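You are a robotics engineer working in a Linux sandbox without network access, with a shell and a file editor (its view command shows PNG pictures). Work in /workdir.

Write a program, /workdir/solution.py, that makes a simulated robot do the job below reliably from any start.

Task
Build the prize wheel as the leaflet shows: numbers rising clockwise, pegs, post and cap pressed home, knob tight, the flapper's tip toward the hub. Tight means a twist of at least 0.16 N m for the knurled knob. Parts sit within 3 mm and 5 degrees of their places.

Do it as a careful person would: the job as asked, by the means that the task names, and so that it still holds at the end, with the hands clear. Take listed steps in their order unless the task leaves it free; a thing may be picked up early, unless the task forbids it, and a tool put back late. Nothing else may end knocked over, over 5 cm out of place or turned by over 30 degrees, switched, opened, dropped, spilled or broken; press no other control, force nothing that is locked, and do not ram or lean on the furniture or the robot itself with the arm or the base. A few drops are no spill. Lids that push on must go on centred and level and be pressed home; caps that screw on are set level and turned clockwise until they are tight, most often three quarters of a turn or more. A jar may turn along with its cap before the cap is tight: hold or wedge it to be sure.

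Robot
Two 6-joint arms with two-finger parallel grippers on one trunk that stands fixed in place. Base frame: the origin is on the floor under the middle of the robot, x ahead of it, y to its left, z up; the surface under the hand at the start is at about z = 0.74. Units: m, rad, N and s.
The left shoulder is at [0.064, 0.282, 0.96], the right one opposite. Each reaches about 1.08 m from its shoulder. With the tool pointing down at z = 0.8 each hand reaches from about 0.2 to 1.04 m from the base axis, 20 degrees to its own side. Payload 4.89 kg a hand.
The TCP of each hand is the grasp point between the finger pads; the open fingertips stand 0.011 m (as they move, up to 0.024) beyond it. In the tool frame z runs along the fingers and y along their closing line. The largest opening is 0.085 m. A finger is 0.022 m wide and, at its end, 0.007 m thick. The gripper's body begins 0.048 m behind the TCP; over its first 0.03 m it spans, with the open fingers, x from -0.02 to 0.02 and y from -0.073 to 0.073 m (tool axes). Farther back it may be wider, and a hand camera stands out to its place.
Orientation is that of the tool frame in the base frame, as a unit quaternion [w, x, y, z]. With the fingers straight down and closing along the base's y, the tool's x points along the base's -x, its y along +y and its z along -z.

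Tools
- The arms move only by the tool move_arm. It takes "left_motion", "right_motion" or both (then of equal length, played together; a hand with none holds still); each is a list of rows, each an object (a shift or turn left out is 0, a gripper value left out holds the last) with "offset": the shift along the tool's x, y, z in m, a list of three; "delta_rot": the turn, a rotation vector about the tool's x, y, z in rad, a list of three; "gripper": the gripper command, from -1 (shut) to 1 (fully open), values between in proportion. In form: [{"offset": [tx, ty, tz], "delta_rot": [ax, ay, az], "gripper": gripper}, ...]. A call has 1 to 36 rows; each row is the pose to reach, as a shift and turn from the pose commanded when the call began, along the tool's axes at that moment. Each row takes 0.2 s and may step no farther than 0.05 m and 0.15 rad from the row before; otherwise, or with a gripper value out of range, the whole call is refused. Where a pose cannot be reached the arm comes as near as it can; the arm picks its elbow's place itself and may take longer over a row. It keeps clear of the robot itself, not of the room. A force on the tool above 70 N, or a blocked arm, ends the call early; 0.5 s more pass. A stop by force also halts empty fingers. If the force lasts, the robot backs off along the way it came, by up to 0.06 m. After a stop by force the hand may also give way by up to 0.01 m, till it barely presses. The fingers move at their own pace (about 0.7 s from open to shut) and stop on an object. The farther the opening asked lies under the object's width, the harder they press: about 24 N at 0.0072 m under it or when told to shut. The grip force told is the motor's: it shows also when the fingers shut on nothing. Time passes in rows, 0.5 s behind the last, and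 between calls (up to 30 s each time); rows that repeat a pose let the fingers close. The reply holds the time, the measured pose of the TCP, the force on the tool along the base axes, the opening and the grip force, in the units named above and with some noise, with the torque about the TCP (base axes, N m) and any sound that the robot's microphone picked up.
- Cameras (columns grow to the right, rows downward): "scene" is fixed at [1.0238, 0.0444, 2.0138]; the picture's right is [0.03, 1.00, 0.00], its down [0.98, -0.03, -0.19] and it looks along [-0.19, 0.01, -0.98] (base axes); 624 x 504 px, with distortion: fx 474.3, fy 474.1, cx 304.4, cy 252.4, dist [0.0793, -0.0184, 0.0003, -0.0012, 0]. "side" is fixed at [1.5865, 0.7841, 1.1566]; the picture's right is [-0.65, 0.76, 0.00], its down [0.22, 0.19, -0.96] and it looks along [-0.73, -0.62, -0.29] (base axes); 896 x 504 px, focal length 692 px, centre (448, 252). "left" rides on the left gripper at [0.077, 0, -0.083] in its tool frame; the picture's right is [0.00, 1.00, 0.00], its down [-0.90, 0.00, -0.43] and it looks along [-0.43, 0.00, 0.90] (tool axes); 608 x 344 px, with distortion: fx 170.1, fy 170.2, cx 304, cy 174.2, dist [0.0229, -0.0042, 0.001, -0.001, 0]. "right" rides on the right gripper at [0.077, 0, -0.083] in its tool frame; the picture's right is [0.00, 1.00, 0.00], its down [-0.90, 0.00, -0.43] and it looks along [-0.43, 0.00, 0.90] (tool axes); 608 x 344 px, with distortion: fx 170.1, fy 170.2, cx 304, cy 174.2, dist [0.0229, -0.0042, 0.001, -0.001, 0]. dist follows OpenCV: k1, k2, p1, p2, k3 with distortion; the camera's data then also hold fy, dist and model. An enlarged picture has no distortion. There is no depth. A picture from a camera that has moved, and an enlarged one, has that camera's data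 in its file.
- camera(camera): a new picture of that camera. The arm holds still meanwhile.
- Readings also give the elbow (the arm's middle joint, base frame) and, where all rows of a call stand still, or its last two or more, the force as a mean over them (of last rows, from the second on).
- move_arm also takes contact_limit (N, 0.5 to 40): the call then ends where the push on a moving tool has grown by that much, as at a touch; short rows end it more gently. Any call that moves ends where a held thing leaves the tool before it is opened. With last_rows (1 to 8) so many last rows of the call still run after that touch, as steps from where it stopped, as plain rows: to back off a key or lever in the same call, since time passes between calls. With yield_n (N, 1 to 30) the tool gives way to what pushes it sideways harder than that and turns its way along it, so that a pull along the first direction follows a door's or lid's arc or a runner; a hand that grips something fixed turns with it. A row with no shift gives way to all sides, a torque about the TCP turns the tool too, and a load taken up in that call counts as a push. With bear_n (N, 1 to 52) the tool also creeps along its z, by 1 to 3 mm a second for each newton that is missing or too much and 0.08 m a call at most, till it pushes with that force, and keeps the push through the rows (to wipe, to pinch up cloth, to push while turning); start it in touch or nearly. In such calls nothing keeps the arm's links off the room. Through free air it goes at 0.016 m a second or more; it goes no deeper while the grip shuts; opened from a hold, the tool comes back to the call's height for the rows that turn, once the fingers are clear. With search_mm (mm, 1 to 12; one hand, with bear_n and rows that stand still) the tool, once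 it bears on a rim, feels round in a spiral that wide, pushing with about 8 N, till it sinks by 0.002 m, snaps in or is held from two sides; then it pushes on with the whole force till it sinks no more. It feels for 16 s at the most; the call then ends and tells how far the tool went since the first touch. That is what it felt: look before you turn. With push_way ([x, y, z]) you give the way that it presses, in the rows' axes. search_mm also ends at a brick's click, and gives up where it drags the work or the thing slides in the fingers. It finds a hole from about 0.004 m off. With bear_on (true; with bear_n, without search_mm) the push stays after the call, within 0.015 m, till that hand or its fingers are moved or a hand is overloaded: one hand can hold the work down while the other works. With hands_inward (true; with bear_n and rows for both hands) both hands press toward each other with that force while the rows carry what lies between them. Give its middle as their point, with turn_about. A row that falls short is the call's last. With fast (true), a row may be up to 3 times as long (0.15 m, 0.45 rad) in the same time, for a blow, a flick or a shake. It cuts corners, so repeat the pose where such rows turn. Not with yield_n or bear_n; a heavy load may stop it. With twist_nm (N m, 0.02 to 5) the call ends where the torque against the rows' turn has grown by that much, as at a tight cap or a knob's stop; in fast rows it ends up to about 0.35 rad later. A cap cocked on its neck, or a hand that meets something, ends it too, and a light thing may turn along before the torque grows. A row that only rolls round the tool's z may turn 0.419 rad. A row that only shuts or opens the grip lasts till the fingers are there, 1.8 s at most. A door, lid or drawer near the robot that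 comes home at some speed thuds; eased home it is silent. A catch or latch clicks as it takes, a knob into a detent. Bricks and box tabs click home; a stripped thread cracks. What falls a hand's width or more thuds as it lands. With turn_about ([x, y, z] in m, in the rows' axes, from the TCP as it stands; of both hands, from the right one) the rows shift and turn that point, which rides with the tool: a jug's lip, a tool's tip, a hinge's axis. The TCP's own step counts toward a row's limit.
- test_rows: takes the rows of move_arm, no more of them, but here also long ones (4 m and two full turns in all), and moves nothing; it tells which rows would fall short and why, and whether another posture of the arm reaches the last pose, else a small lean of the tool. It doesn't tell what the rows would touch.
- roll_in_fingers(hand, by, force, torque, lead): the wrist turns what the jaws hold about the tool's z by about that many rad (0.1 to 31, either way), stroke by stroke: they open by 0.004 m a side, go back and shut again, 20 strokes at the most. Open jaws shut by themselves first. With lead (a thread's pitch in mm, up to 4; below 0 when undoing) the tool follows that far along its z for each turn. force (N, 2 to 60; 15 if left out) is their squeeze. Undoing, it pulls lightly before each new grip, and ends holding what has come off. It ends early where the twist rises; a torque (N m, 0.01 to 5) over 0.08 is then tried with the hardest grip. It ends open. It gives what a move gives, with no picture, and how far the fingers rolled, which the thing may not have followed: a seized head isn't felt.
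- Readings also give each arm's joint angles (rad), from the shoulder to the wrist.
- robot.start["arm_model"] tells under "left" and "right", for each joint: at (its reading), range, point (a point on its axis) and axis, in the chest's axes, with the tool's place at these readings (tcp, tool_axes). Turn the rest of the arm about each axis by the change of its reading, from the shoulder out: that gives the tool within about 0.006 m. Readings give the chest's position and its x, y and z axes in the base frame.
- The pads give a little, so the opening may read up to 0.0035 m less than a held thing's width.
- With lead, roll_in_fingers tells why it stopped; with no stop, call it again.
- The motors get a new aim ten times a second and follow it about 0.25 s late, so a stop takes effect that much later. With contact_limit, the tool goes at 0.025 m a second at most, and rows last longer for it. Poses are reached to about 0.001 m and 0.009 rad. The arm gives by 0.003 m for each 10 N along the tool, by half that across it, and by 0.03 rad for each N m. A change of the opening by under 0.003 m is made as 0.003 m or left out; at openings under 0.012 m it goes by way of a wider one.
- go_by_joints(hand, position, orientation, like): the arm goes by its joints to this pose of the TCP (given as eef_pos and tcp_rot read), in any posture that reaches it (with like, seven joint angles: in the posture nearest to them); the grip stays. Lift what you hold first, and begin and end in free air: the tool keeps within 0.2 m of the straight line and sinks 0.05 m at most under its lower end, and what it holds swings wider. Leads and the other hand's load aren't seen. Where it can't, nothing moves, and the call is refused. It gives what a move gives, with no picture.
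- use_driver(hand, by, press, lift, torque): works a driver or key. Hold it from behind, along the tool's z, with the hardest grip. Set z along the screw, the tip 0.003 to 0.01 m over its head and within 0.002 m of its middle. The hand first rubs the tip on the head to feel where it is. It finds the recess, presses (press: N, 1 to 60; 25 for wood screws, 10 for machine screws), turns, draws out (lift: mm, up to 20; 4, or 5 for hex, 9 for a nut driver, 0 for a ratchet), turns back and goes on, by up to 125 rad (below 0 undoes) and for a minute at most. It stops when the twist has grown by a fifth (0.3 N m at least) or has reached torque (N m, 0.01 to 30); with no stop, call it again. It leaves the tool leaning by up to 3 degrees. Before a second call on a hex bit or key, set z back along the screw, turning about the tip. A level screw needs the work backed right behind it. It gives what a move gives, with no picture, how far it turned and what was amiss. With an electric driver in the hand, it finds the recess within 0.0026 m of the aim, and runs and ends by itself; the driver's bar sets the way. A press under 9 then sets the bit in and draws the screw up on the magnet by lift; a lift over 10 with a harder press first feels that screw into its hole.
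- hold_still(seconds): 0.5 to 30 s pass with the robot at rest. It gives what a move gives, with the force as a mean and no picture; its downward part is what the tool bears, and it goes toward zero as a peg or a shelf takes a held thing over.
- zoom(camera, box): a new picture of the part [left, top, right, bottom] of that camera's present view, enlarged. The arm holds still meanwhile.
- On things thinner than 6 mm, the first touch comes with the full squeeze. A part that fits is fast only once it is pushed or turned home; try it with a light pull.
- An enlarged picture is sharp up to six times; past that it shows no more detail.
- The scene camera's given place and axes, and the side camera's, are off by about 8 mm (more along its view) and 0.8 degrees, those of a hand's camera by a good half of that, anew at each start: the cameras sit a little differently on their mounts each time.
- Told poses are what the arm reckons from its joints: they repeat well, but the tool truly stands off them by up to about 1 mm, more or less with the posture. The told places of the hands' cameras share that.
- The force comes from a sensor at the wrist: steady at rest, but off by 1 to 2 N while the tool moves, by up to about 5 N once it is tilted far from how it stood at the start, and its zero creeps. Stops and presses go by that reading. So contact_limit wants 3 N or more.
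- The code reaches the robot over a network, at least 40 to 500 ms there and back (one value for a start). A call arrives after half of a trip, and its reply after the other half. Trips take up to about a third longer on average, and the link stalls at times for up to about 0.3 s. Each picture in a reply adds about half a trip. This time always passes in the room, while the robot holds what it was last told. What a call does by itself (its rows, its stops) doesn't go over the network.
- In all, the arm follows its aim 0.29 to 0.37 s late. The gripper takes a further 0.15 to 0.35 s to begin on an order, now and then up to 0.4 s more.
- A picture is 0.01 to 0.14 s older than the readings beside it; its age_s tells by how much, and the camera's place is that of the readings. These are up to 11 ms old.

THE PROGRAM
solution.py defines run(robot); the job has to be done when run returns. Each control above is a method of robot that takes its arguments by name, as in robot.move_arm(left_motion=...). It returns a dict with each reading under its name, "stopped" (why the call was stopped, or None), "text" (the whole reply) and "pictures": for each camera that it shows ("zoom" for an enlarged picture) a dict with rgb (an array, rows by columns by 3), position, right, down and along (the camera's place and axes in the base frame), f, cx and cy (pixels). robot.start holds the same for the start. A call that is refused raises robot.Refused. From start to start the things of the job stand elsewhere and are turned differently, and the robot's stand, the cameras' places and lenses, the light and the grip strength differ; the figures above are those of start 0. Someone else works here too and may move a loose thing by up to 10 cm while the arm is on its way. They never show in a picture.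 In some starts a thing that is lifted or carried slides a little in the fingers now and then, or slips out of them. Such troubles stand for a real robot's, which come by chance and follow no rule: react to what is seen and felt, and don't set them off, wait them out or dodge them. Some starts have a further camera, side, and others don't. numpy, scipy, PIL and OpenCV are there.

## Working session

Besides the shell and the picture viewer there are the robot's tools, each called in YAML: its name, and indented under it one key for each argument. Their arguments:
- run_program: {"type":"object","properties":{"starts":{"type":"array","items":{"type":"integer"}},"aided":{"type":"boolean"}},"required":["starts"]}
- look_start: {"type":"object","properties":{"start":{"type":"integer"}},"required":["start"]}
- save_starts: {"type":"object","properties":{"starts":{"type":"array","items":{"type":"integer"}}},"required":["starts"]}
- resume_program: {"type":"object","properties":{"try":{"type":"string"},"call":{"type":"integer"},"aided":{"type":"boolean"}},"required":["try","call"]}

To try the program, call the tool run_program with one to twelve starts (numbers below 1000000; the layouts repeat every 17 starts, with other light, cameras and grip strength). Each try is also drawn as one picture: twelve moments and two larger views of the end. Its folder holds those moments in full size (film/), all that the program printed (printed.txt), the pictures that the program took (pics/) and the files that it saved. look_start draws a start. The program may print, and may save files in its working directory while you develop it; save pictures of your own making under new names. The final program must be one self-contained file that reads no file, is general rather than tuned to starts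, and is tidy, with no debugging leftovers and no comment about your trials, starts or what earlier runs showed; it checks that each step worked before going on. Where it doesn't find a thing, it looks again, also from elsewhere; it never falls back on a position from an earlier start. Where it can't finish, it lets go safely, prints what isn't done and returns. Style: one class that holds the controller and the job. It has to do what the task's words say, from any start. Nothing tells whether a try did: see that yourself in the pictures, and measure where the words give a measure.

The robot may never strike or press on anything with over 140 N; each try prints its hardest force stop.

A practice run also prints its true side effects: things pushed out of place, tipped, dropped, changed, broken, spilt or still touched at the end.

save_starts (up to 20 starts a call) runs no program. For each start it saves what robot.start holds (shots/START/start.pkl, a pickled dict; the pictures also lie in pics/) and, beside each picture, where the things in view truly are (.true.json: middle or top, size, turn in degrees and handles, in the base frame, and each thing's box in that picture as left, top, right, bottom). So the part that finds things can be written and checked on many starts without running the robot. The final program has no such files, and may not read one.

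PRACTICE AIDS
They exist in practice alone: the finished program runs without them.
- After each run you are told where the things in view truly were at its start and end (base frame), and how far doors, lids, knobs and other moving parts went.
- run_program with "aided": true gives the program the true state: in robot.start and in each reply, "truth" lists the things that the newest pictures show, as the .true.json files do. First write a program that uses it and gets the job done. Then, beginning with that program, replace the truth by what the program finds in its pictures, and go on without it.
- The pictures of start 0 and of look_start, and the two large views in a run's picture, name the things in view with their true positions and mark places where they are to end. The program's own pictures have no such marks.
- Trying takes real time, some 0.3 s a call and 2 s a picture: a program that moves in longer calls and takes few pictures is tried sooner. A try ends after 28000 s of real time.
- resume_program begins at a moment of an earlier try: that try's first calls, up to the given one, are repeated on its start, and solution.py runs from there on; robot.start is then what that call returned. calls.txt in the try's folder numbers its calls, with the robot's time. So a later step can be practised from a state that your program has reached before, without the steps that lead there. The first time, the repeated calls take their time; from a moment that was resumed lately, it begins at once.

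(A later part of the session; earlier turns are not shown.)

```bash
cd /workdir && cat src/b_kit.py
```

```text
# ---------------------------------------------------------------- the robot

MIRROR = dict(left=np.array([1, -1, 1]), right=np.ones(3))  # the left arm is the right one's mirror image
SHOULDER = np.array([0.06, -0.42, 0.96])
UPPER_ARM, FOREARM, WRIST_ASIDE, WRIST_LINK, HAND_LENGTH = 0.425, 0.392, 0.134, 0.1, 0.242
JOINT_LIMITS = np.array([(-1.6, 1.6), (-0.7, 1.85), (0.22, 2.6), (-1.25, 1.25), (0.4, 2.74), (-3.0, 3.0)]).T
DOWN = pose(axes=np.diag([-1.0, 1.0, -1.0]))
PARKED = {hand: shift(*MIRROR[hand] * (0.42, -0.45, 1.12)) @ DOWN for hand in HANDS}
# Spheres along upper arm, elbow, forearm and wrist: shares of the two long limbs, the offset to the
# inner side, the share of the wrist's link, and the radius with a margin.
ARM_SPHERES = np.array([*[(k, 0, 0.138, 0, 0.074) for k in np.linspace(0.45, 1, 10)],
                        *[(1, 0, k, 0, 0.064 + 0.07 * k) for k in (0.03, 0.065, 0.1)],
                        *[(1, k, 0.007, 0, 0.05) for k in np.linspace(0.1, 0.9, 9)], (1, 1, 0, 0, 0.072),
                        *[(1, 1, k, 0, 0.055) for k in (-0.025, 0.05, 0.09)],
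                        *[(1, 1, 0.134, k, 0.055) for k in (-0.25, 0.1, 0.5, 1.1)]])
HOVER, CLOSE, WAY_ROOM = 50 * MM, 14 * MM, 20 * MM
TURN_COST, STAGE_COST, DRAG_COST, GRAZE_COST = 1.0, 2.5, 5.0, 6.0
ROW_SHIFT, ROW_TURN = 40 * MM, 0.12
GIVE = np.array([0.15, 0.15, 0.3]) * MM  # of the arm, for each newton
OPEN, PAD_HALF = 85.2 * MM, 11 * MM
GROUND = placed(block((-2000, 2000), (-2000, 2000), (-99, 0), 999).solids, shift(z=TABLE))
HAND = block((-22, 22), (-75, 75), (-85, 25)).solids + block((-60, 100), (-50, 50), (-300, -80)).solids


def fingertip(width):
    """How far the fingers reach beyond the TCP at this opening."""
    return (np.sqrt(57.15 ** 2 - (width / MM / 2 - 6.3) ** 2) - 33.3) * MM


def hand_spheres(width):
    """Spheres (x, y, z, radius) that fill the hand; all but the fingers' hold a margin."""
    y, tip = width / MM / 2, fingertip(width) / MM
    side = [(x, y + 3.3, tip - 3.3 - back, 3.3) for x in (-7.7, -2.6, 2.6, 7.7) for back in (0, 5, 10, 16, 23, 30)]
    side += [(x, y + 8.3, tip - back, 5) for x in (-2.5, 2.5) for back in (11, 18, 26, 34)]
    side += [(x, y + out, tip - back, 12) for x in (-6, 6) for out, back in ((9, 47), (23, 54))]
    side += [(0, y / 2 + 16, tip - 65, 24), (0, y / 2 + 30, tip - 72, 24), (0, 50, -80, 28), (0, 14, -70, 25),
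             (-38, 14, -102, 27), (83, 14, -101, 26)]
    middle = [(55, 0, -112, 24), (0, 0, -112, 48), *[(0, 0, -back, 50) for back in (150, 190, 230, 270)]]
    return np.vstack([side, np.array(side) * (1, -1, 1, 1), middle]) * MM


def fingers(width):
    """Solids around the fingers, which hide things from the hand's camera."""
    y, tip = width / MM / 2, fingertip(width) / MM
    parts = ((12, [(y - 0.8, tip + 1), (y + 8, tip + 1), (y + 15, tip - 6), (y + 15, tip - 40), (y - 0.8, tip - 40)]),
             (21, [(y - 3, tip - 36), (y + 30, tip - 40), (76, -70), (0, -70), (0, -47)]))
    return [solid(np.array([(x, side * y, z) for x in (-half, half) for y, z in outline]) * MM)
            for side in (-1, 1) for half, outline in parts]


# ---------------------------------------------------------------- the kit (measures in mm)

SOCKET, PEG_CIRCLE, SEGMENT_CIRCLE, POST_IN_RACK = 142, 109.4, 73, 112
HOLES = polar(PEG_CIRCLE, np.arange(6) * 60 * DEG)

BASE = joined(lathe([(94, 0), (95, 1), (95, 10), (94.4, 11.4), (93, 12)]),
              block((80, 130), (-17.4, 17.4), (0, 12.3), crisp=False),
              lathe([(18, 0), (18, 21), (17, 22)], (SOCKET, 0)), ring(4.3, 22, (SOCKET, 0)),
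              shape(solids=lathe([(92, 12), (30, 22)]).solids),
              lathe([(5, 22), (5, 72)]), lathe([(4.2, 72), (4.2, 82.5), (3, 84)]))
BEARING = joined(lathe([(23.4, 0), (24, 0.6), (24, 9.2), (23.2, 10)]), ring(23.2, 10), ring(6.7, 10))
WHEEL = joined(lathe([(118, 0), (118, 12)], crisp=(1,)), lathe([(19, 12), (19, 23.2), (18.2, 24)]),
               ring(5.8, 24))
MOUTHS = joined(*[ring(3.1, 12, at) for at in HOLES])
RIBS = shape([moved(block((42, 98), (-1.4, 1.4), (12, 14.5), 3.0, False), spin).edges for spin in spins(6)])
SEGMENT = prism(np.vstack([polar(98.5, np.linspace(-28.8, 28.8, 13) * DEG), [(45.8, 24), (45.8, -24)]])
                - (SEGMENT_CIRCLE, 0), 0, 11.4)
PEG = joined(lathe([(1.8, 0), (3, 1.5), (3, 10)]), lathe([(5, 10), (5, 34.3), (3.7, 36)]))
COVER = joined(lathe([(55, 0), (55, 4.2), (54.4, 4.8)]), ring(47, 4.8), ring(50, 4.8),
               lathe([(19.8, 4.8), (19.8, 15.2), (19, 16)]), ring(5.8, 16))
KNOB = lathe([(15.3, 0), (16.3, 1), (16.3, 11.5), (14.4, 14.7), (7.2, 17)])
POST = joined(lathe([(2.8, -12), (4, -10.5), (4, 0)]), lathe([(8, 0), (8, 35)], crisp=(1,)),
              lathe([(3.5, 35), (3.5, 51), (2.2, 53)]))
FLAPPER = joined(lathe([(9.8, 0), (10.5, 0.8), (10.5, 9.3), (9.8, 10)]), ring(3.9, 10),
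                 prism([(5, -8.3), (39.6, -1), (39.6, 1), (5, 8.3)], 0, 10, 1.3, False))
CAP = lathe([(8.6, 0), (9, 0.5), (9, 12), (6.5, 14.4), (3, 15.8)])
RACK = block((-133, 133), (-15, 15), (0, 15))
LEAN = turn(y=61 * DEG)
LEAFLET = shape([block((-308, 0), (-210, 210), (-2, 0), 5.0).edges], solids=[
    solid(np.array([(x, y, z) for x, z in ((0, 0), (-308, 0), (-118, -212)) for y in (-210, 210)]) * MM, 3)])

# Brightness, red over green and green over blue, as log ratios to the bare table: middle and spread.
COLOURS = dict(
    red=((-0.95, 1.35, 0.1), (0.7, 0.65, 0.45)), yellow=((-0.42, 0.14, 1.65), (0.35, 0.15, 0.65)),
    green=((-0.86, -1.45, 0.4), (0.45, 0.65, 0.3)), white=((0.33, -0.05, -0.1), (0.2, 0.07, 0.08)),
    blue=((-0.7, -1.15, -0.77), (0.45, 0.55, 0.35)), orange=((-0.6, 0.6, 1.25), (0.45, 0.2, 0.7)),
    wood=((-0.3, 0.165, 0.45), (0.6, 0.1, 0.3)), brass=((-0.7, 0.16, 1.05), (1.2, 0.2, 0.72)),
    steel=((-0.45, -0.13, -0.19), (1.1, 0.11, 0.12)), black=((-1.35, -0.07, -0.15), (0.8, 0.28, 0.38)),
    enamel=((-1.05, -0.58, 0.0), (0.75, 0.48, 0.22)), teak=((-0.7, 0.22, 0.13), (0.9, 0.14, 0.22)),
    rubber=((-1.4, -0.19, -0.29), (0.85, 0.22, 0.24)))


def grasps(width, low, angles=(0,), tilts=(0, 12, 24, 35, 45), at=(0, 0), askew=0, pad=-8):
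    """Tool poses over a resting part. The closing line is level, at one of the angles to the part's
    y; the tool leans about it by a tilt, either way, and the pads end low above the part's foot.
    Leaning pads touch it that far from their middle. Fingers that come askew need a wider span and
    turn the part square as they close."""
    tip, out = fingertip(width * MM), []
    for angle, tilt in grid(angles, np.union1d(tilts, np.negative(tilts))) * DEG:
        tool = turn(z=angle) @ DOWN @ turn(y=tilt)
        touch = carry(tool, np.array([pad * MM * np.clip(tilt / (15 * DEG), -1, 1), 0, tip - 3 * MM]))
        lowest = carry(tool, np.array([(side * PAD_HALF, 0, tip) for side in (-1, 1)]))[:, 2].min()
        there, tool = shift(*np.array(at) * MM), shift(*-touch[:2], low * MM - lowest) @ tool
        out.append(Record(tool=there @ turn(z=askew * DEG) @ tool, square=there @ tool, width=width * MM, tilt=tilt,
                          span=width * MM + 2 * PAD_HALF * abs(askew) * DEG, rough=False))
    return out


def kind(body, colour, turns=1, holds=(), rough=(), rest=np.eye(4)):
    """A sort of thing. It rests on the table in the pose rest, and turns headings tell it apart.
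    The rough grasps only serve to get it out of a tight place."""
    corners = np.vstack([s.corners for s in body.solids])
    holds = [Record(**{**vars(hold), "tool": inverse(rest) @ hold.tool, "square": inverse(rest) @ hold.square, "rough": k > 0})
             for k, some in enumerate((holds, rough)) for hold in some]
    return Record(body=body, colour=colour, turns=turns, holds=holds, rest=rest, corners=corners,
                  radius=norm(carry(rest, corners)[:, :2]).max())


PEG_HOLDS = grasps(10, 0.8, (0, 180), (0, 15, 25, 35, 45), (9, 0)) + grasps(10, 0.8, (0, 180), (0, 20), (-2, 0)) \
    + [hold for y in (-7, 0, 7) for hold in grasps(36, 1, (90, 270), (0,), (-2, y))] \
    + grasps(36, 0.8, (90, 270), (20, 40), (-2, 0))
PEG_ROUGH = [hold for x in (-3, 4, 11) for askew in (-32, -16, 16, 32)
             for hold in grasps(10, 0.8, (0, 180), (0, 15, 30, 45), (x, 0), askew)] \
    + [hold for x in (-12, 18) for askew in (-20, 0, 20) for hold in grasps(10, 0.8, (0, 180), (0,), (x, 0), askew)] \
    + [hold for x in (-7, 12) for askew in (-15, 0, 15) for hold in grasps(10, 0.8, (0, 180), (38,), (x, 0), askew)]
SEGMENTS = [f"segment {k + 1}" for k in range(6)]
PEGS = [f"peg {k + 1}" for k in range(6)]
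KINDS = dict(
    base=kind(BASE, "enamel", 24),
    wheel=kind(WHEEL, "wood", 1, grasps(38, 14)),
    rack=kind(RACK, "teak", 72),
    leaflet=kind(LEAFLET, None, 48, rest=LEAN),
    cover=kind(COVER, "black", 1, grasps(39.6, 6.8)),
    **{name: kind(SEGMENT, colour, 36, grasps(52.7, 5.5, (90, 270), at=(-0.9, 0)))
       for name, colour in zip(SEGMENTS, ("red", "yellow", "green", "white", "blue", "orange"))},
    post=kind(POST, "steel", 1, grasps(16, 12, tilts=(0, 12, 24))),
    bearing=kind(BEARING, "steel", 1, grasps(48, 1.8), grasps(48, 0.8, tilts=(38, 48), pad=4)),
    knob=kind(KNOB, "brass", 1, grasps(32.6, 3.5), grasps(32.6, 0.8, tilts=(38, 48), pad=9)),
    flapper=kind(FLAPPER, "red", 24, grasps(21, 1.8, (0, 180))),
    cap=kind(CAP, "rubber", 1, grasps(18, 2.5), grasps(18, 0.8, tilts=(38, 48), pad=9)),
    **dict.fromkeys(PEGS, kind(PEG, "brass", 24, PEG_HOLDS, PEG_ROUGH,
                               shift(z=5 * MM) @ turn(y=90 * DEG) @ shift(z=-20 * MM))))

# Where each part belongs: on which thing, and the poses in its frame that would do.
ROUND = spins(24)
SEATS = dict(
    bearing=("base", shift(z=22 * MM) @ ROUND),
    wheel=("base", shift(z=32 * MM) @ ROUND),
    cover=("base", shift(z=56 * MM) @ ROUND),
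    knob=("base", shift(z=72 * MM) @ ROUND),
    post=("base", shift(SOCKET * MM, 0, 21.5 * MM) @ ROUND),
    flapper=("post", np.array([shift(z=35 * MM) @ turn(z=np.pi)])),
    cap=("post", shift(z=45 * MM) @ ROUND),
    **dict.fromkeys(SEGMENTS, ("wheel", turn(z=30 * DEG) @ spins(6) @ shift(SEGMENT_CIRCLE * MM, 0, 12 * MM))),
    **dict.fromkeys(PEGS, ("wheel", np.vstack([shift(*at * MM, 2 * MM) @ ROUND for at in HOLES]))))
# Heights over each part's seat: where it first meets a rim, under which it has gone in, to which the hand
# lowers it at most, and under which a pushing fingertip shows it to be home, if it is pressed or screwed there.
FITTINGS = {name: Record(entry=entry * MM, within=within * MM, lowest=lowest * MM, home=home and home * MM)
            for names, entry, within, lowest, home in (
                (["bearing"], 62, 4, -8, None), (["wheel"], 52, 4, -8, None), (SEGMENTS, 4, 2.2, -8, None),
                (PEGS, 10, 6.3, -8, -2.8), (["cover"], 28, 4, -8, None), (["knob"], 12, 10.8, -8, 6),
                (["post"], 12, 6, -8, -1.5), (["flapper"], 18, 5, -8, None), (["cap"], 8, 5, 3, -1.5)) for name in names}
THREAD_LEAD, TIGHT, WHEEL_PLAY = 1.25, 0.24, 0.7 * MM
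# The pushes that a part gets till it is home: the force, and the reach of a wiggle that frees it if it is cocked.
WIGGLE = polar(np.sin(np.arange(30) * 36 * DEG), np.arange(30) * 6 * DEG)
PUSHES = [(12, 0), (20, 0), (24, 1.2 * MM), (30, 1.7 * MM), (36, 2 * MM)]
# Grasps for turning the things that are fitted, each with the alike poses that it may be taken in.
HANDLES = {name: Record(width=holds[0].width, tools=np.vstack([poses @ hold.tool for hold in holds])) for name, poses, holds in (
    ("hub", ROUND, grasps(38, 18, tilts=(0,))), ("peg", spins(6), grasps(10, 26, (0, 180), (0,), (PEG_CIRCLE, 0))),
    ("knob", ROUND, grasps(32.6, 5.5, tilts=(0,))), ("flapper", spins(2), grasps(21, 1.8, tilts=(0, 12))))}
# How a part may have moved between the pads, in the tool's axes: how unlikely that is, the twists
# to try, and the likely rest of the twist.
ASIDE = span(1 * MM, 0.5 * MM)
SLIPS = [(doubt, twists, np.c_[[x * MM, 0.5 * MM, z * MM, 0.003, swing, 0.02]]) for doubt, twists, x, z, swing in (
    (0.0, grid(span(2.1 * MM, 0.5 * MM), ASIDE) @ [(0.78, 0, 0.62, 0, 0, 0), (0, 1, 0, 0, 0, 0)], 0.5, 0.2, 0.003),
    (0.03, grid(span(10 * MM, 0.7 * MM), ASIDE, *[[0]] * 4), 2, 0.2, 0.003),
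    (0.06, grid([0], ASIDE, span(10 * MM, 0.7 * MM), [0], [0], [0]), 0.2, 2, 0.003),
    (0.18, grid(span(10 * MM, 1 * MM), [0], span(9 * MM, 1.5 * MM), [0], span(0.24, 0.06), [0]), 2, 2, 0.05))]
STEPS = [["bearing"], ["wheel"], *[[name] for name in SEGMENTS], PEGS, ["cover"], ["knob"], ["post"], ["flapper"], ["cap"]]
MOST_SETBACKS, MOST_MOVES = 10, 40  # for one part
SKIRT = lathe([(118, -32), (118, 0)]).solids + lathe([(103, 12), (103, 16)]).solids
BUILT = lathe([(121, 0), (121, 46)]).solids + lathe([(116, 46), (116, 72)]).solids

# ---------------------------------------------------------------- pictures

COLOUR_PLANES = np.array([[0.25, 0.25, 0.25], [0.9, -0.9, 0], [0.5, 0.5, -1.0]], np.float32)
TONE_PLANES = np.array([[1 / 3, 1 / 3, 1 / 3], [1, -1, 0], [0, 1, -1]], np.float32)
DARK, GAMMA, EDGE_FLOOR, PIXEL_SHIFT = 14, 1.5, 0.012, -0.5
CELL, CHART_CORNER, CHART_SIZE, CHART_LEVEL = 2 * MM, np.array([0.1, -0.85]), (600, 850), TABLE + 9 * MM
```

```bash
cd /workdir && cat src/c_link.py src/d_arm.py src/e_fit.py
```

```text
class Trouble(Exception):
    """A step did not work out."""


class WheelBuilder:
    """The controller and the job."""

    def __init__(self, robot):
        self.robot = robot
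        self.reading = dict(robot.start)
        self.lens = {camera: self.view_of(robot.start["pictures"][camera]) for camera in ("scene", *HANDS)}
        self.mount = {hand: inverse(self.tool(hand)) @ self.lens[hand].told for hand in HANDS}
        self.trim = dict.fromkeys(self.lens, np.eye(4))  # from each camera's told pose to its true one
        self.unloaded = dict.fromkeys(HANDS, np.zeros(3))  # the force that each hand reads in free air
        self.things = {}
        self.held = None
        self.home = set()  # the parts that are pressed or screwed home
        self.focus = None  # the part that is being fitted or pressed
        self.table = None
        self.ghosts = []  # places where a close look did not bear the scene camera out
        self.doubt = 0  # setbacks since the last progress; they make the planner try other ways
        self.chance = np.random.default_rng(0)

    def set_thing(self, name, T, seat=None):
        """Records where a thing is. A seat is its pose on the thing that carries it."""
        skirt = SKIRT if name == "wheel" and seat is not None else []
        self.things[name] = Record(T=T, seat=seat, solids=placed(KINDS[name].body.solids + skirt, T))
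        for other, thing in self.things.items():
            if thing.seat is not None and SEATS[other][0] == name:
                self.set_thing(other, T @ thing.seat, thing.seat)

    def move_thing(self, name, T):
        seat = self.things[name].seat
        self.set_thing(name, T, seat if seat is None else inverse(self.things[SEATS[name][0]].T) @ T)

    def forget(self, name):
        self.things.pop(name, None)
        self.home.discard(name)

    def fitted(self, name):
        return name in self.things and self.things[name].seat is not None

    # ------------------------------------------------------------ moving

    def call(self, control, **arguments):
        try:
            reply = getattr(self.robot, control)(**arguments)
        except self.robot.Refused as refusal:
            raise Trouble(f"{control} was refused: {refusal}")
        self.reading.update(reply)
        if "snap" in str(reply.get("heard")):
            self.home.add(self.focus)
        if self.held:
            name, hand = self.held.name, self.held.hand
            self.set_thing(name, self.tool(hand) @ self.held.grip)
            if "left the tool" in str(reply.get("stopped")) or self.width(hand) < self.held.width - 5 * MM:
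                self.note("DROP", name, self.things[name].T)
                self.held = None
                self.forget(name)
                raise Trouble(f"the {name} slipped out of the fingers")
        return reply

    def tool(self, hand):
        return pose(self.reading[hand + "_eef_pos"], Rotation.from_quat(np.roll(self.reading[hand + "_tcp_rot"], -1)).as_matrix())

    def width(self, hand):
        return self.reading[hand + "_width"]

    def force(self, hand):
        return self.reading[hand + "_force"] - self.unloaded[hand]

    def rows(self, hand, tools, width=None):
        local = inverse(self.tool(hand)) @ np.array(tools)
        grip = {} if width is None else dict(gripper=float(np.clip(2 * width / OPEN - 1, -1, 1)))
        return [dict(offset=T[:3, 3].tolist(), delta_rot=w.tolist(), **grip) for T, w in zip(local, rotvec(local))]

    def move(self, hand, tools, width=None, **options):
        """Plays one row for each pose. Returns whether a touch ended it, as was asked."""
        stopped = self.call("move_arm", **{hand + "_motion": self.rows(hand, tools, width)}, **options)["stopped"]
        if stopped and "as was asked" not in stopped and "search_mm" not in options:
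            raise Trouble(f"the {hand} hand was {stopped}")
        return bool(stopped)

    def follow(self, hand, way, width=None, pace=1.0, **options):
        """Moves the tool along a list of close poses. Returns whether a touch ended it."""
        way = np.array(way)
        steps = np.maximum(norm(np.diff(way[:, :3, 3], axis=0)) / ROW_SHIFT,
                           norm(rotvec(way[1:] @ np.linalg.inv(way[:-1]))) / ROW_TURN) / pace
        done = np.r_[0, np.cumsum(steps + 1e-9)]
        marks = np.interp(np.linspace(0, done[-1], int(done[-1]) + 2)[1:], done, np.arange(len(way)))
        tools = [nudged(way[k], twist_between(way[k], way[k + 1]) * (mark - k))
                 for mark, k in zip(marks, np.minimum(np.int32(marks), len(way) - 2))]
        while tools:
            near = norm(rotvec(inverse(self.tool(hand)) @ np.array(tools[:35]))) < 2.0
            count = np.r_[near, False].argmin()
            batch, tools = tools[:count], tools[count:]
            if self.move(hand, batch + batch[-1:], width, **options):
                return True
            if norm(self.tool(hand)[:3, 3] - batch[-1][:3, 3]) > 8 * MM and not options:
                raise Trouble(f"the {hand} hand fell short")
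        return False

    def slide(self, hand, goal, width=None, **options):
        """Moves the tool in a straight line. Returns whether a touch ended it."""
        return self.follow(hand, self.line(self.tool(hand), goal), width, **options)

    def go(self, hand, way, width=None, pace=1.0):
        """Moves the tool through free air, along a way or straight to a pose."""
        self.follow(hand, way if way.ndim == 3 else self.line(self.tool(hand), way), width, pace)
        self.unloaded[hand] = np.array(self.reading[hand + "_force"])

    def grip(self, hand, width):
        self.move(hand, [self.tool(hand)], width)

    def relax(self, hand):
        """Takes back the push of the arm, which gives like a spring."""
        for _ in range(3):
            if norm(self.force(hand)) > 3:
                self.move(hand, [shift(*self.force(hand) * GIVE) @ self.tool(hand)] * 2)

    def travel(self, hand, goal, width=None):
        """Parks the other hand and brings this one to a pose, over or around all things."""
        other = HANDS[hand == "left"]
        if norm(twist_between(self.tool(other), PARKED[other])) > 0.03:
            self.go(other, self.route(other, PARKED[other], self.width(other)))
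        off = twist_between(self.tool(hand), goal)
        if norm(off[:3]) > 2 * MM or norm(off[3:]) > 0.02 or (width is not None and abs(width - self.width(hand)) > 4 * MM):
            self.go(hand, self.route(hand, goal, max(self.width(hand), width or 0)), width)

    def park(self):
        self.travel("left", PARKED["left"])

    def rise(self):
        """Lifts both hands from where they start and parks them, clear of the view and of all things."""
        motions = {}
        for hand in HANDS:
            start, end = self.tool(hand), PARKED[hand]
            top = pose((*start[:2, 3], end[2, 3]), start[:3, :3])
            tools = [nudged(a, twist_between(a, b) * k / count) for a, b, count in ((start, top, 4), (top, end, 12))
                     for k in range(1, count + 1)]
            motions[hand + "_motion"] = self.rows(hand, tools + [end])
        self.call("move_arm", **motions)

    # ------------------------------------------------------------ the arms and the room around them

    @staticmethod
    def joints_for(hand, tools):
        """Pan, lift, elbow, pitch, bend and roll that give the tool these poses, elbow up."""
        x, z, place = (tools[..., :3, k] * MIRROR[hand] for k in (0, 2, 3))
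        wrist = place - HAND_LENGTH * z - SHOULDER
        pan = np.arctan2(wrist[..., 1], wrist[..., 0]) - np.arcsin(WRIST_ASIDE / np.maximum(norm(wrist[..., :2]), WRIST_ASIDE))
        out = np.stack([np.cos(pan), np.sin(pan), 0 * pan], -1)
        bend = np.arccos(np.clip((z * np.cross(UP, out)).sum(-1), -1, 1))
        pitch = np.arctan2(-(z * out).sum(-1), -z[..., 2])
        back = np.sin(pitch)[..., None] * UP - np.cos(pitch)[..., None] * out
        far, high = ((wrist + WRIST_LINK * back) * out).sum(-1), wrist[..., 2] + WRIST_LINK * back[..., 2]
        elbow = np.arccos(np.clip((far ** 2 + high ** 2 - UPPER_ARM ** 2 - FOREARM ** 2) / (2 * UPPER_ARM * FOREARM), -1, 1))
        lift = np.arctan2(far, high) - np.arctan2(FOREARM * np.sin(elbow), UPPER_ARM + FOREARM * np.cos(elbow))
        roll = np.arctan2((z * np.cross(back, x)).sum(-1), (back * x).sum(-1))
        return np.stack([pan, lift, elbow, pitch, bend, roll], -1)

    @staticmethod
    def arm_at(hand, joints):
        """The tool's poses at rows of joints, and the centres of the spheres that fill the arm."""
        (s1, s2, _, s4, s5, s6), (c1, c2, _, c4, c5, c6) = np.sin(joints).T[..., None], np.cos(joints).T[..., None]
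        slope = joints[:, 1:3].sum(1)[:, None]
        out, aside = np.c_[c1, s1, 0 * c1], np.c_[-s1, c1, 0 * c1]
        upper, fore = UPPER_ARM * (s2 * out + c2 * UP), FOREARM * (np.sin(slope) * out + np.cos(slope) * UP)
        link = c4 * out - s4 * UP
        z = c5 * aside - s5 * (s4 * out + c4 * UP)
        x = -c6 * link - s6 * np.cross(z, link)
        limbs = np.stack([upper, fore, aside, WRIST_LINK * link], 1)
        place = SHOULDER + upper + fore + WRIST_ASIDE * aside + WRIST_LINK * link + HAND_LENGTH * z
        x, z, place = (v * MIRROR[hand] for v in (x, z, place))
        tools = np.tile(np.eye(4), (len(joints), 1, 1))
        tools[:, :3] = np.stack([x, np.cross(z, x), z, place], -1)
        return tools, (SHOULDER + ARM_SPHERES[:, :4] @ limbs) * MIRROR[hand]

    def in_range(self, joints):
        return ((joints > JOINT_LIMITS[0]) & (joints < JOINT_LIMITS[1])).all(-1)

    def solids(self, without=()):
        return [s for name, thing in self.things.items() if name not in without for s in thing.solids]

    def room(self, hand, tools, spheres, solids, most=12 * MM):
        """The free room around each sphere of the hand and the arm, at each pose of the tool."""
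        centres = np.concatenate([spheres[:, :3] @ tools[:, :3, :3].transpose(0, 2, 1) + tools[:, None, :3, 3],
                                  self.arm_at(hand, self.joints_for(hand, tools))[1]], 1)
        radii = np.r_[spheres[:, 3], ARM_SPHERES[:, 4]]
        other = [s for low in (0, -0.12) for s in placed(HAND, shift(z=low) @ PARKED[HANDS[hand == "left"]])]
        room = gaps(solids + other, centres.reshape(-1, 3), np.tile(radii, len(tools)), most).reshape(centres.shape[:2])
        over_table = centres[..., 2] - radii - TABLE - np.where(radii > 40 * MM, 15 * MM, 0)
        return np.where((over_table < 0) | (radii > 20 * MM), np.minimum(room, over_table), room)

    def effort(self, hand, tools, width, solids):
        """How awkward it is to bring the tool straight down to each pose; infinite where it can't be done."""
        joints, above = self.joints_for(hand, tools), self.joints_for(hand, shift(z=HOVER) @ tools)
        able = self.in_range(joints) & self.in_range(above) & (np.abs(joints - above)[:, 5] < 1)
        cost = np.full(len(tools), np.inf)
        if able.any():
            spheres = hand_spheres(width)
            wanted = np.r_[np.maximum(2 * MM + 0.08 * norm(spheres[:, :3]), 5 * MM), [26 * MM] * len(ARM_SPHERES)]
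            room = self.room(hand, tools[able], spheres, solids, 26 * MM)
            tight = np.maximum(1 - room / wanted, 0) ** 3
            _, _, elbow, _, bend, roll = joints[able].T
            posture = 0.02 * roll ** 2 + 0.3 * (bend - np.pi / 2) ** 2 + 2 * np.maximum(elbow - 2.2, 0) \
                + 2 * np.maximum(0.55 - np.minimum(elbow, above[able, 2]), 0)
            blocked = (room < np.where(wanted > 20 * MM, -3 * MM, 0.8 * MM)).any(1)
            cost[able] = np.where(blocked, np.inf, posture + 0.1 * tight.sum(1) + 1.5 * tight[:, wanted > 8 * MM].max(1)
                                  + GRAZE_COST * (room.min(1) < 0.8 * MM))
        return cost + 0.4 * self.doubt * self.chance.random(len(cost))

    def possible(self, hand, tool, width, solids):
        """Whether a pose that differs a little from the planned one will still do."""
        return self.in_range(self.joints_for(hand, tool)) and self.room(hand, tool[None], hand_spheres(width), solids).min() > -4 * MM

    @staticmethod
    def line(start, goal):
        twist = twist_between(start, goal)
        count = int(max(norm(twist[:3]) / (5 * MM), norm(twist[3:]) / 0.03)) + 1
        return np.array([nudged(start, twist * k / count) for k in range(count + 1)])

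    def column(self, hand, tool, height):
        """The joints that raise the tool to a height: straight up, but inward where the arm is too short."""
        joints = self.joints_for(hand, self.line(tool, shift(z=max(height - tool[2, 3], 0)) @ tool))
        joints[:, 1:3] += np.maximum(min(0.3, joints[0, 2]) - joints[:, 2:3], 0) * (-0.48, 1)
        return joints

    def load_spheres(self):
        """Spheres, in the tool's frame, around the part that is held."""
        edges = KINDS[self.held.name].body.edges[:, :3]
        points = carry(self.held.grip, edges[::len(edges) // 100 + 1])
        return np.c_[points, np.full(len(points), 1 * MM)]

    def route(self, hand, goal, width):
        """The lowest free way to the goal: up, over by the joints, and down."""
        start, spheres, solids = self.tool(hand), hand_spheres(width), self.solids()
        if self.held and self.held.hand == hand:
            spheres, solids = np.vstack([spheres, self.load_spheres()]), self.solids([self.held.name])
        ways = []
        for height in TABLE + np.array([0.0, 0.1, 0.13, 0.16, 0.2, 0.25, 0.31, 0.38, 0.45]):
            up, down = self.column(hand, start, height), self.column(hand, goal, height)[::-1]
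            count = int(np.abs(down[0] - up[-1]) @ (1, 0.7, 0.5, 0.4, 0.3, 0.15) / 0.012) + 2
            way = self.arm_at(hand, np.vstack([up, np.linspace(up[-1], down[0], count), down]))[0]
            room = self.room(hand, way, spheres, solids + GROUND, WAY_ROOM).min(1)
            gone = np.r_[0, np.cumsum(norm(np.diff(way[:, :3, 3], axis=0)))]
            wanted = np.minimum(np.minimum(room[0] + 0.1 * gone, room[-1] + 0.1 * (gone[-1] - gone)), WAY_ROOM)
            ways.append(((room - wanted).min(), room.min() - min(room[0], room[-1], 3 * MM), way))
            if ways[-1][0] > -2 * MM:
                return way
        _, spare, way = max(ways, key=lambda entry: entry[1] + 0.1 * entry[0])
        if spare < -2 * MM:
            raise Trouble(f"the {hand} hand has no free way")
        return way

    # ------------------------------------------------------------ fitting shapes to pictures

    @staticmethod
    def view_of(picture):
        """A picture as a pinhole view with smooth, nearly linear colours."""
        rgb, f = np.asarray(picture["rgb"], np.uint8), float(picture["f"])
        if picture.get("dist") is not None:
            K = np.array([[f, 0, picture["cx"]], [0, picture.get("fy", f), picture["cy"]], [0, 0, 1]])
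            rgb = cv2.undistort(rgb, K, np.asarray(picture["dist"], float), None, K * [[1], [f / K[1, 1]], [1]])
        rgb = cv2.GaussianBlur(((rgb.astype(np.float32) + DARK) / 255) ** GAMMA, (0, 0), 0.8)
        axes = Rotation.from_matrix(np.array([picture["right"], picture["down"], picture["along"]]).T)
        told = pose(picture["position"], axes.as_matrix())
        centre = np.array([picture["cx"], picture["cy"] * f / picture.get("fy", f)]) + PIXEL_SHIFT
        return Record(rgb=rgb, told=told, pose=told, f=f, centre=centre, size=np.array(rgb.shape[1::-1]),
                      arms=[], screens=[])

    @staticmethod
    def project(view, points):
        local = (points - view.pose[:3, 3]) @ view.pose[:3, :3]
        return view.centre + view.f * local[..., :2] / np.maximum(local[..., 2:], 1e-3)

    @staticmethod
    def sample(image, pixels):
        flat = np.asarray(pixels, np.float32).reshape(-1, 2)
        square = np.resize(flat, (len(flat) // 512 + 1, 512, 2))
        values = cv2.remap(image, square, None, cv2.INTER_LINEAR, borderMode=cv2.BORDER_REPLICATE)
        return values.reshape(-1, *image.shape[2:])[:len(flat)].reshape(*pixels.shape[:-1], *image.shape[2:])

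    def seen_edges(self, view, body, T):
        """The shape's edge points that the view should show, their pixels and edge normals."""
        eye = view.pose[:3, 3]
        points, tangents = outline_of(body, carry(inverse(T), eye))
        points, tangents = carry(T, points), tangents @ T[:3, :3].T
        pixels = self.project(view, points)
        keep = (pixels > 4).all(1) & (pixels < view.size - 5).all(1)
        keep[keep] = ~hidden(view.screens, points[keep], eye)
        keep[keep] = ~hidden(view.arms, eye + 1.4 * (points[keep] - eye), eye)  # also before the fingers' own edges
        points, pixels = points[keep], pixels[keep]
        along = unit(self.project(view, points + tangents[keep] * 1e-4) - pixels)
        return points, pixels, along[:, ::-1] * (1, -1)

    def edge_rows(self, view, body, T, reach):
        """How a twist of the shape moves its edges, how far the picture's lie off them, and their weights."""
        points, pixels, normals = self.seen_edges(view, body, T)
        if len(points) < 12:
            return np.zeros((0, 6)), np.zeros(0), np.zeros(0)
        steps = np.arange(-reach - 2, reach + 3)
        line = pixels[:, None] + normals[:, None] * steps[:, None]
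        along = normals[:, None, ::-1] * (1, -1)
        profile = sum(self.sample(view.rgb, line + along * k) for k in (-1.5, 0, 1.5))
        profile = profile / profile.mean(1, keepdims=True) @ COLOUR_PLANES.T / GAMMA
        slope = norm(profile[:, 2:] - profile[:, :-2]) / 2
        before, middle, after = slope[:, :-2], slope[:, 1:-1], slope[:, 2:]
        peak = (middle >= before) & (middle > after) & (middle > EDGE_FLOOR)
        merit = peak * np.sqrt(middle) * np.exp(-0.5 * (steps[2:-2] / (0.7 * reach)) ** 2)
        index = np.arange(len(points)), merit.argmax(1)
        a, b, c = before[index], middle[index], after[index]
        miss = steps[2:-2][index[1]] + 0.5 * (a - c) / np.minimum(a - 2 * b + c, -1e-9)
        weight = peak[index] * b / (b + 2 * EDGE_FLOOR)
        local = (points - view.pose[:3, 3]) @ view.pose[:3, :3]
        pull = np.c_[normals, -(normals * local[:, :2]).sum(1) / local[:, 2]] * view.f / local[:, 2:]
        pull = pull @ view.pose[:3, :3].T
        return np.c_[pull, np.cross(points - T[:3, 3], pull)], np.where(peak[index], miss, 0), weight

    @staticmethod
    def robust_step(rows, miss, weight, amounts, reach):
        """The change of the amounts, each likely within one, that best explains the misses."""
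        step = np.zeros(len(amounts))
        for _ in range(4):
            w = weight / (1 + ((miss - rows @ step) / (0.4 * reach)) ** 2)
            step = np.linalg.solve(rows.T @ (rows * w[:, None]) + np.eye(len(step)), rows.T @ (w * miss) - amounts)
        return step

    def refine(self, views, body, T, freedom, reaches=(6, 4, 3, 2, 2)):
        """Fits the shape's pose to the edges. The rows of freedom are the likely twists.

        Returns the pose and how well the pictures bear it out, from 0 to 1."""
        amounts, start, support = np.zeros(len(freedom)), T, 0.0
        for reach in reaches:
            rows, miss, weight = map(np.concatenate, zip(*[self.edge_rows(v, body, T, reach) for v in views]))
            if not len(rows):
                return start, 0.0
            rows = rows @ freedom.T
            step = self.robust_step(rows, miss, weight * min(1, 60 * len(views) / len(rows)), amounts, reach)
            amounts += step
            T = nudged(start, amounts @ freedom)
            support = float(np.mean(np.minimum(1.5 * weight, 1) * (np.abs(miss - rows @ step) < 1.5)))
        return T, support

    def sweep(self, view, body, T, twists, blur):
        """A few of T's twisted copies: those whose outlines lie on the strongest edges, the best first."""
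        points, _, normals = self.seen_edges(view, body, T)
        if len(points) < 12:
            return [T]
        pick = slice(None, None, len(points) // 120 + 1)
        arms, normals = points[pick] - T[:3, 3], normals[pick]
        turns = Rotation.from_rotvec(twists[:, 3:]).as_matrix()
        pixels = self.project(view, arms @ turns.transpose(0, 2, 1) + (T[:3, 3] + twists[:, :3])[:, None])
        smooth = np.log(cv2.GaussianBlur(view.rgb, (0, 0), blur)) @ COLOUR_PLANES.T / GAMMA
        jump = norm(self.sample(smooth, pixels + normals * blur) - self.sample(smooth, pixels - normals * blur))
        merit, best = (jump / (jump + 0.15)).mean(1), []
        while len(best) < 4 and merit.max() > 0:
            best.append(merit.argmax())
            merit[norm(pixels - pixels[best[-1]]).mean(1) < 2.5 * blur] = 0
        return [nudged(T, twists[k]) for k in best] or [T]

    def contrast(self, view, body, T):
        """How sharply the colour changes across the shape's edges, from 0 to 1."""
        _, pixels, normals = self.seen_edges(view, body, T)
        inner, outer = (np.log(self.sample(view.rgb, pixels + side * normals)) for side in (-1.5, 1.5))
        jump = norm((outer - inner) @ COLOUR_PLANES.T) / GAMMA
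        return float((jump / (jump + 0.1)).sum() / max(len(jump), 12))

    def match(self, view, body, T, slide, swing=0.0, steps=8):
        """Finds a shape that stands within slide and swing of T, at T's height."""
        scale = view.f / norm(T[:3, 3] - view.pose[:3, 3])
        step = max(slide / steps, 1.5 / scale)
        angles = span(swing, step / norm(body.edges[:, :3]).max())
        twists = grid(span(slide, step), span(slide, step), [0], [0], [0], angles)
        T = self.sweep(view, body, T, twists, max(0.7 * step * scale, 1.2))[0]
        freedom = np.diag([4 * MM, 4 * MM, 0.3 * MM, 0, 0, 0.1 if swing else 0])
        return self.refine([view], body, T, freedom, (int(1.5 * step * scale) + 1, 4, 3, 2, 2))

    def best_fit(self, view, body, fits):
        """Of some poses with their supports, the one that explains the most of a view."""
        return max(fits, key=lambda fit: fit[1] * len(self.seen_edges(view, body, fit[0])[0]) ** 0.5)
```

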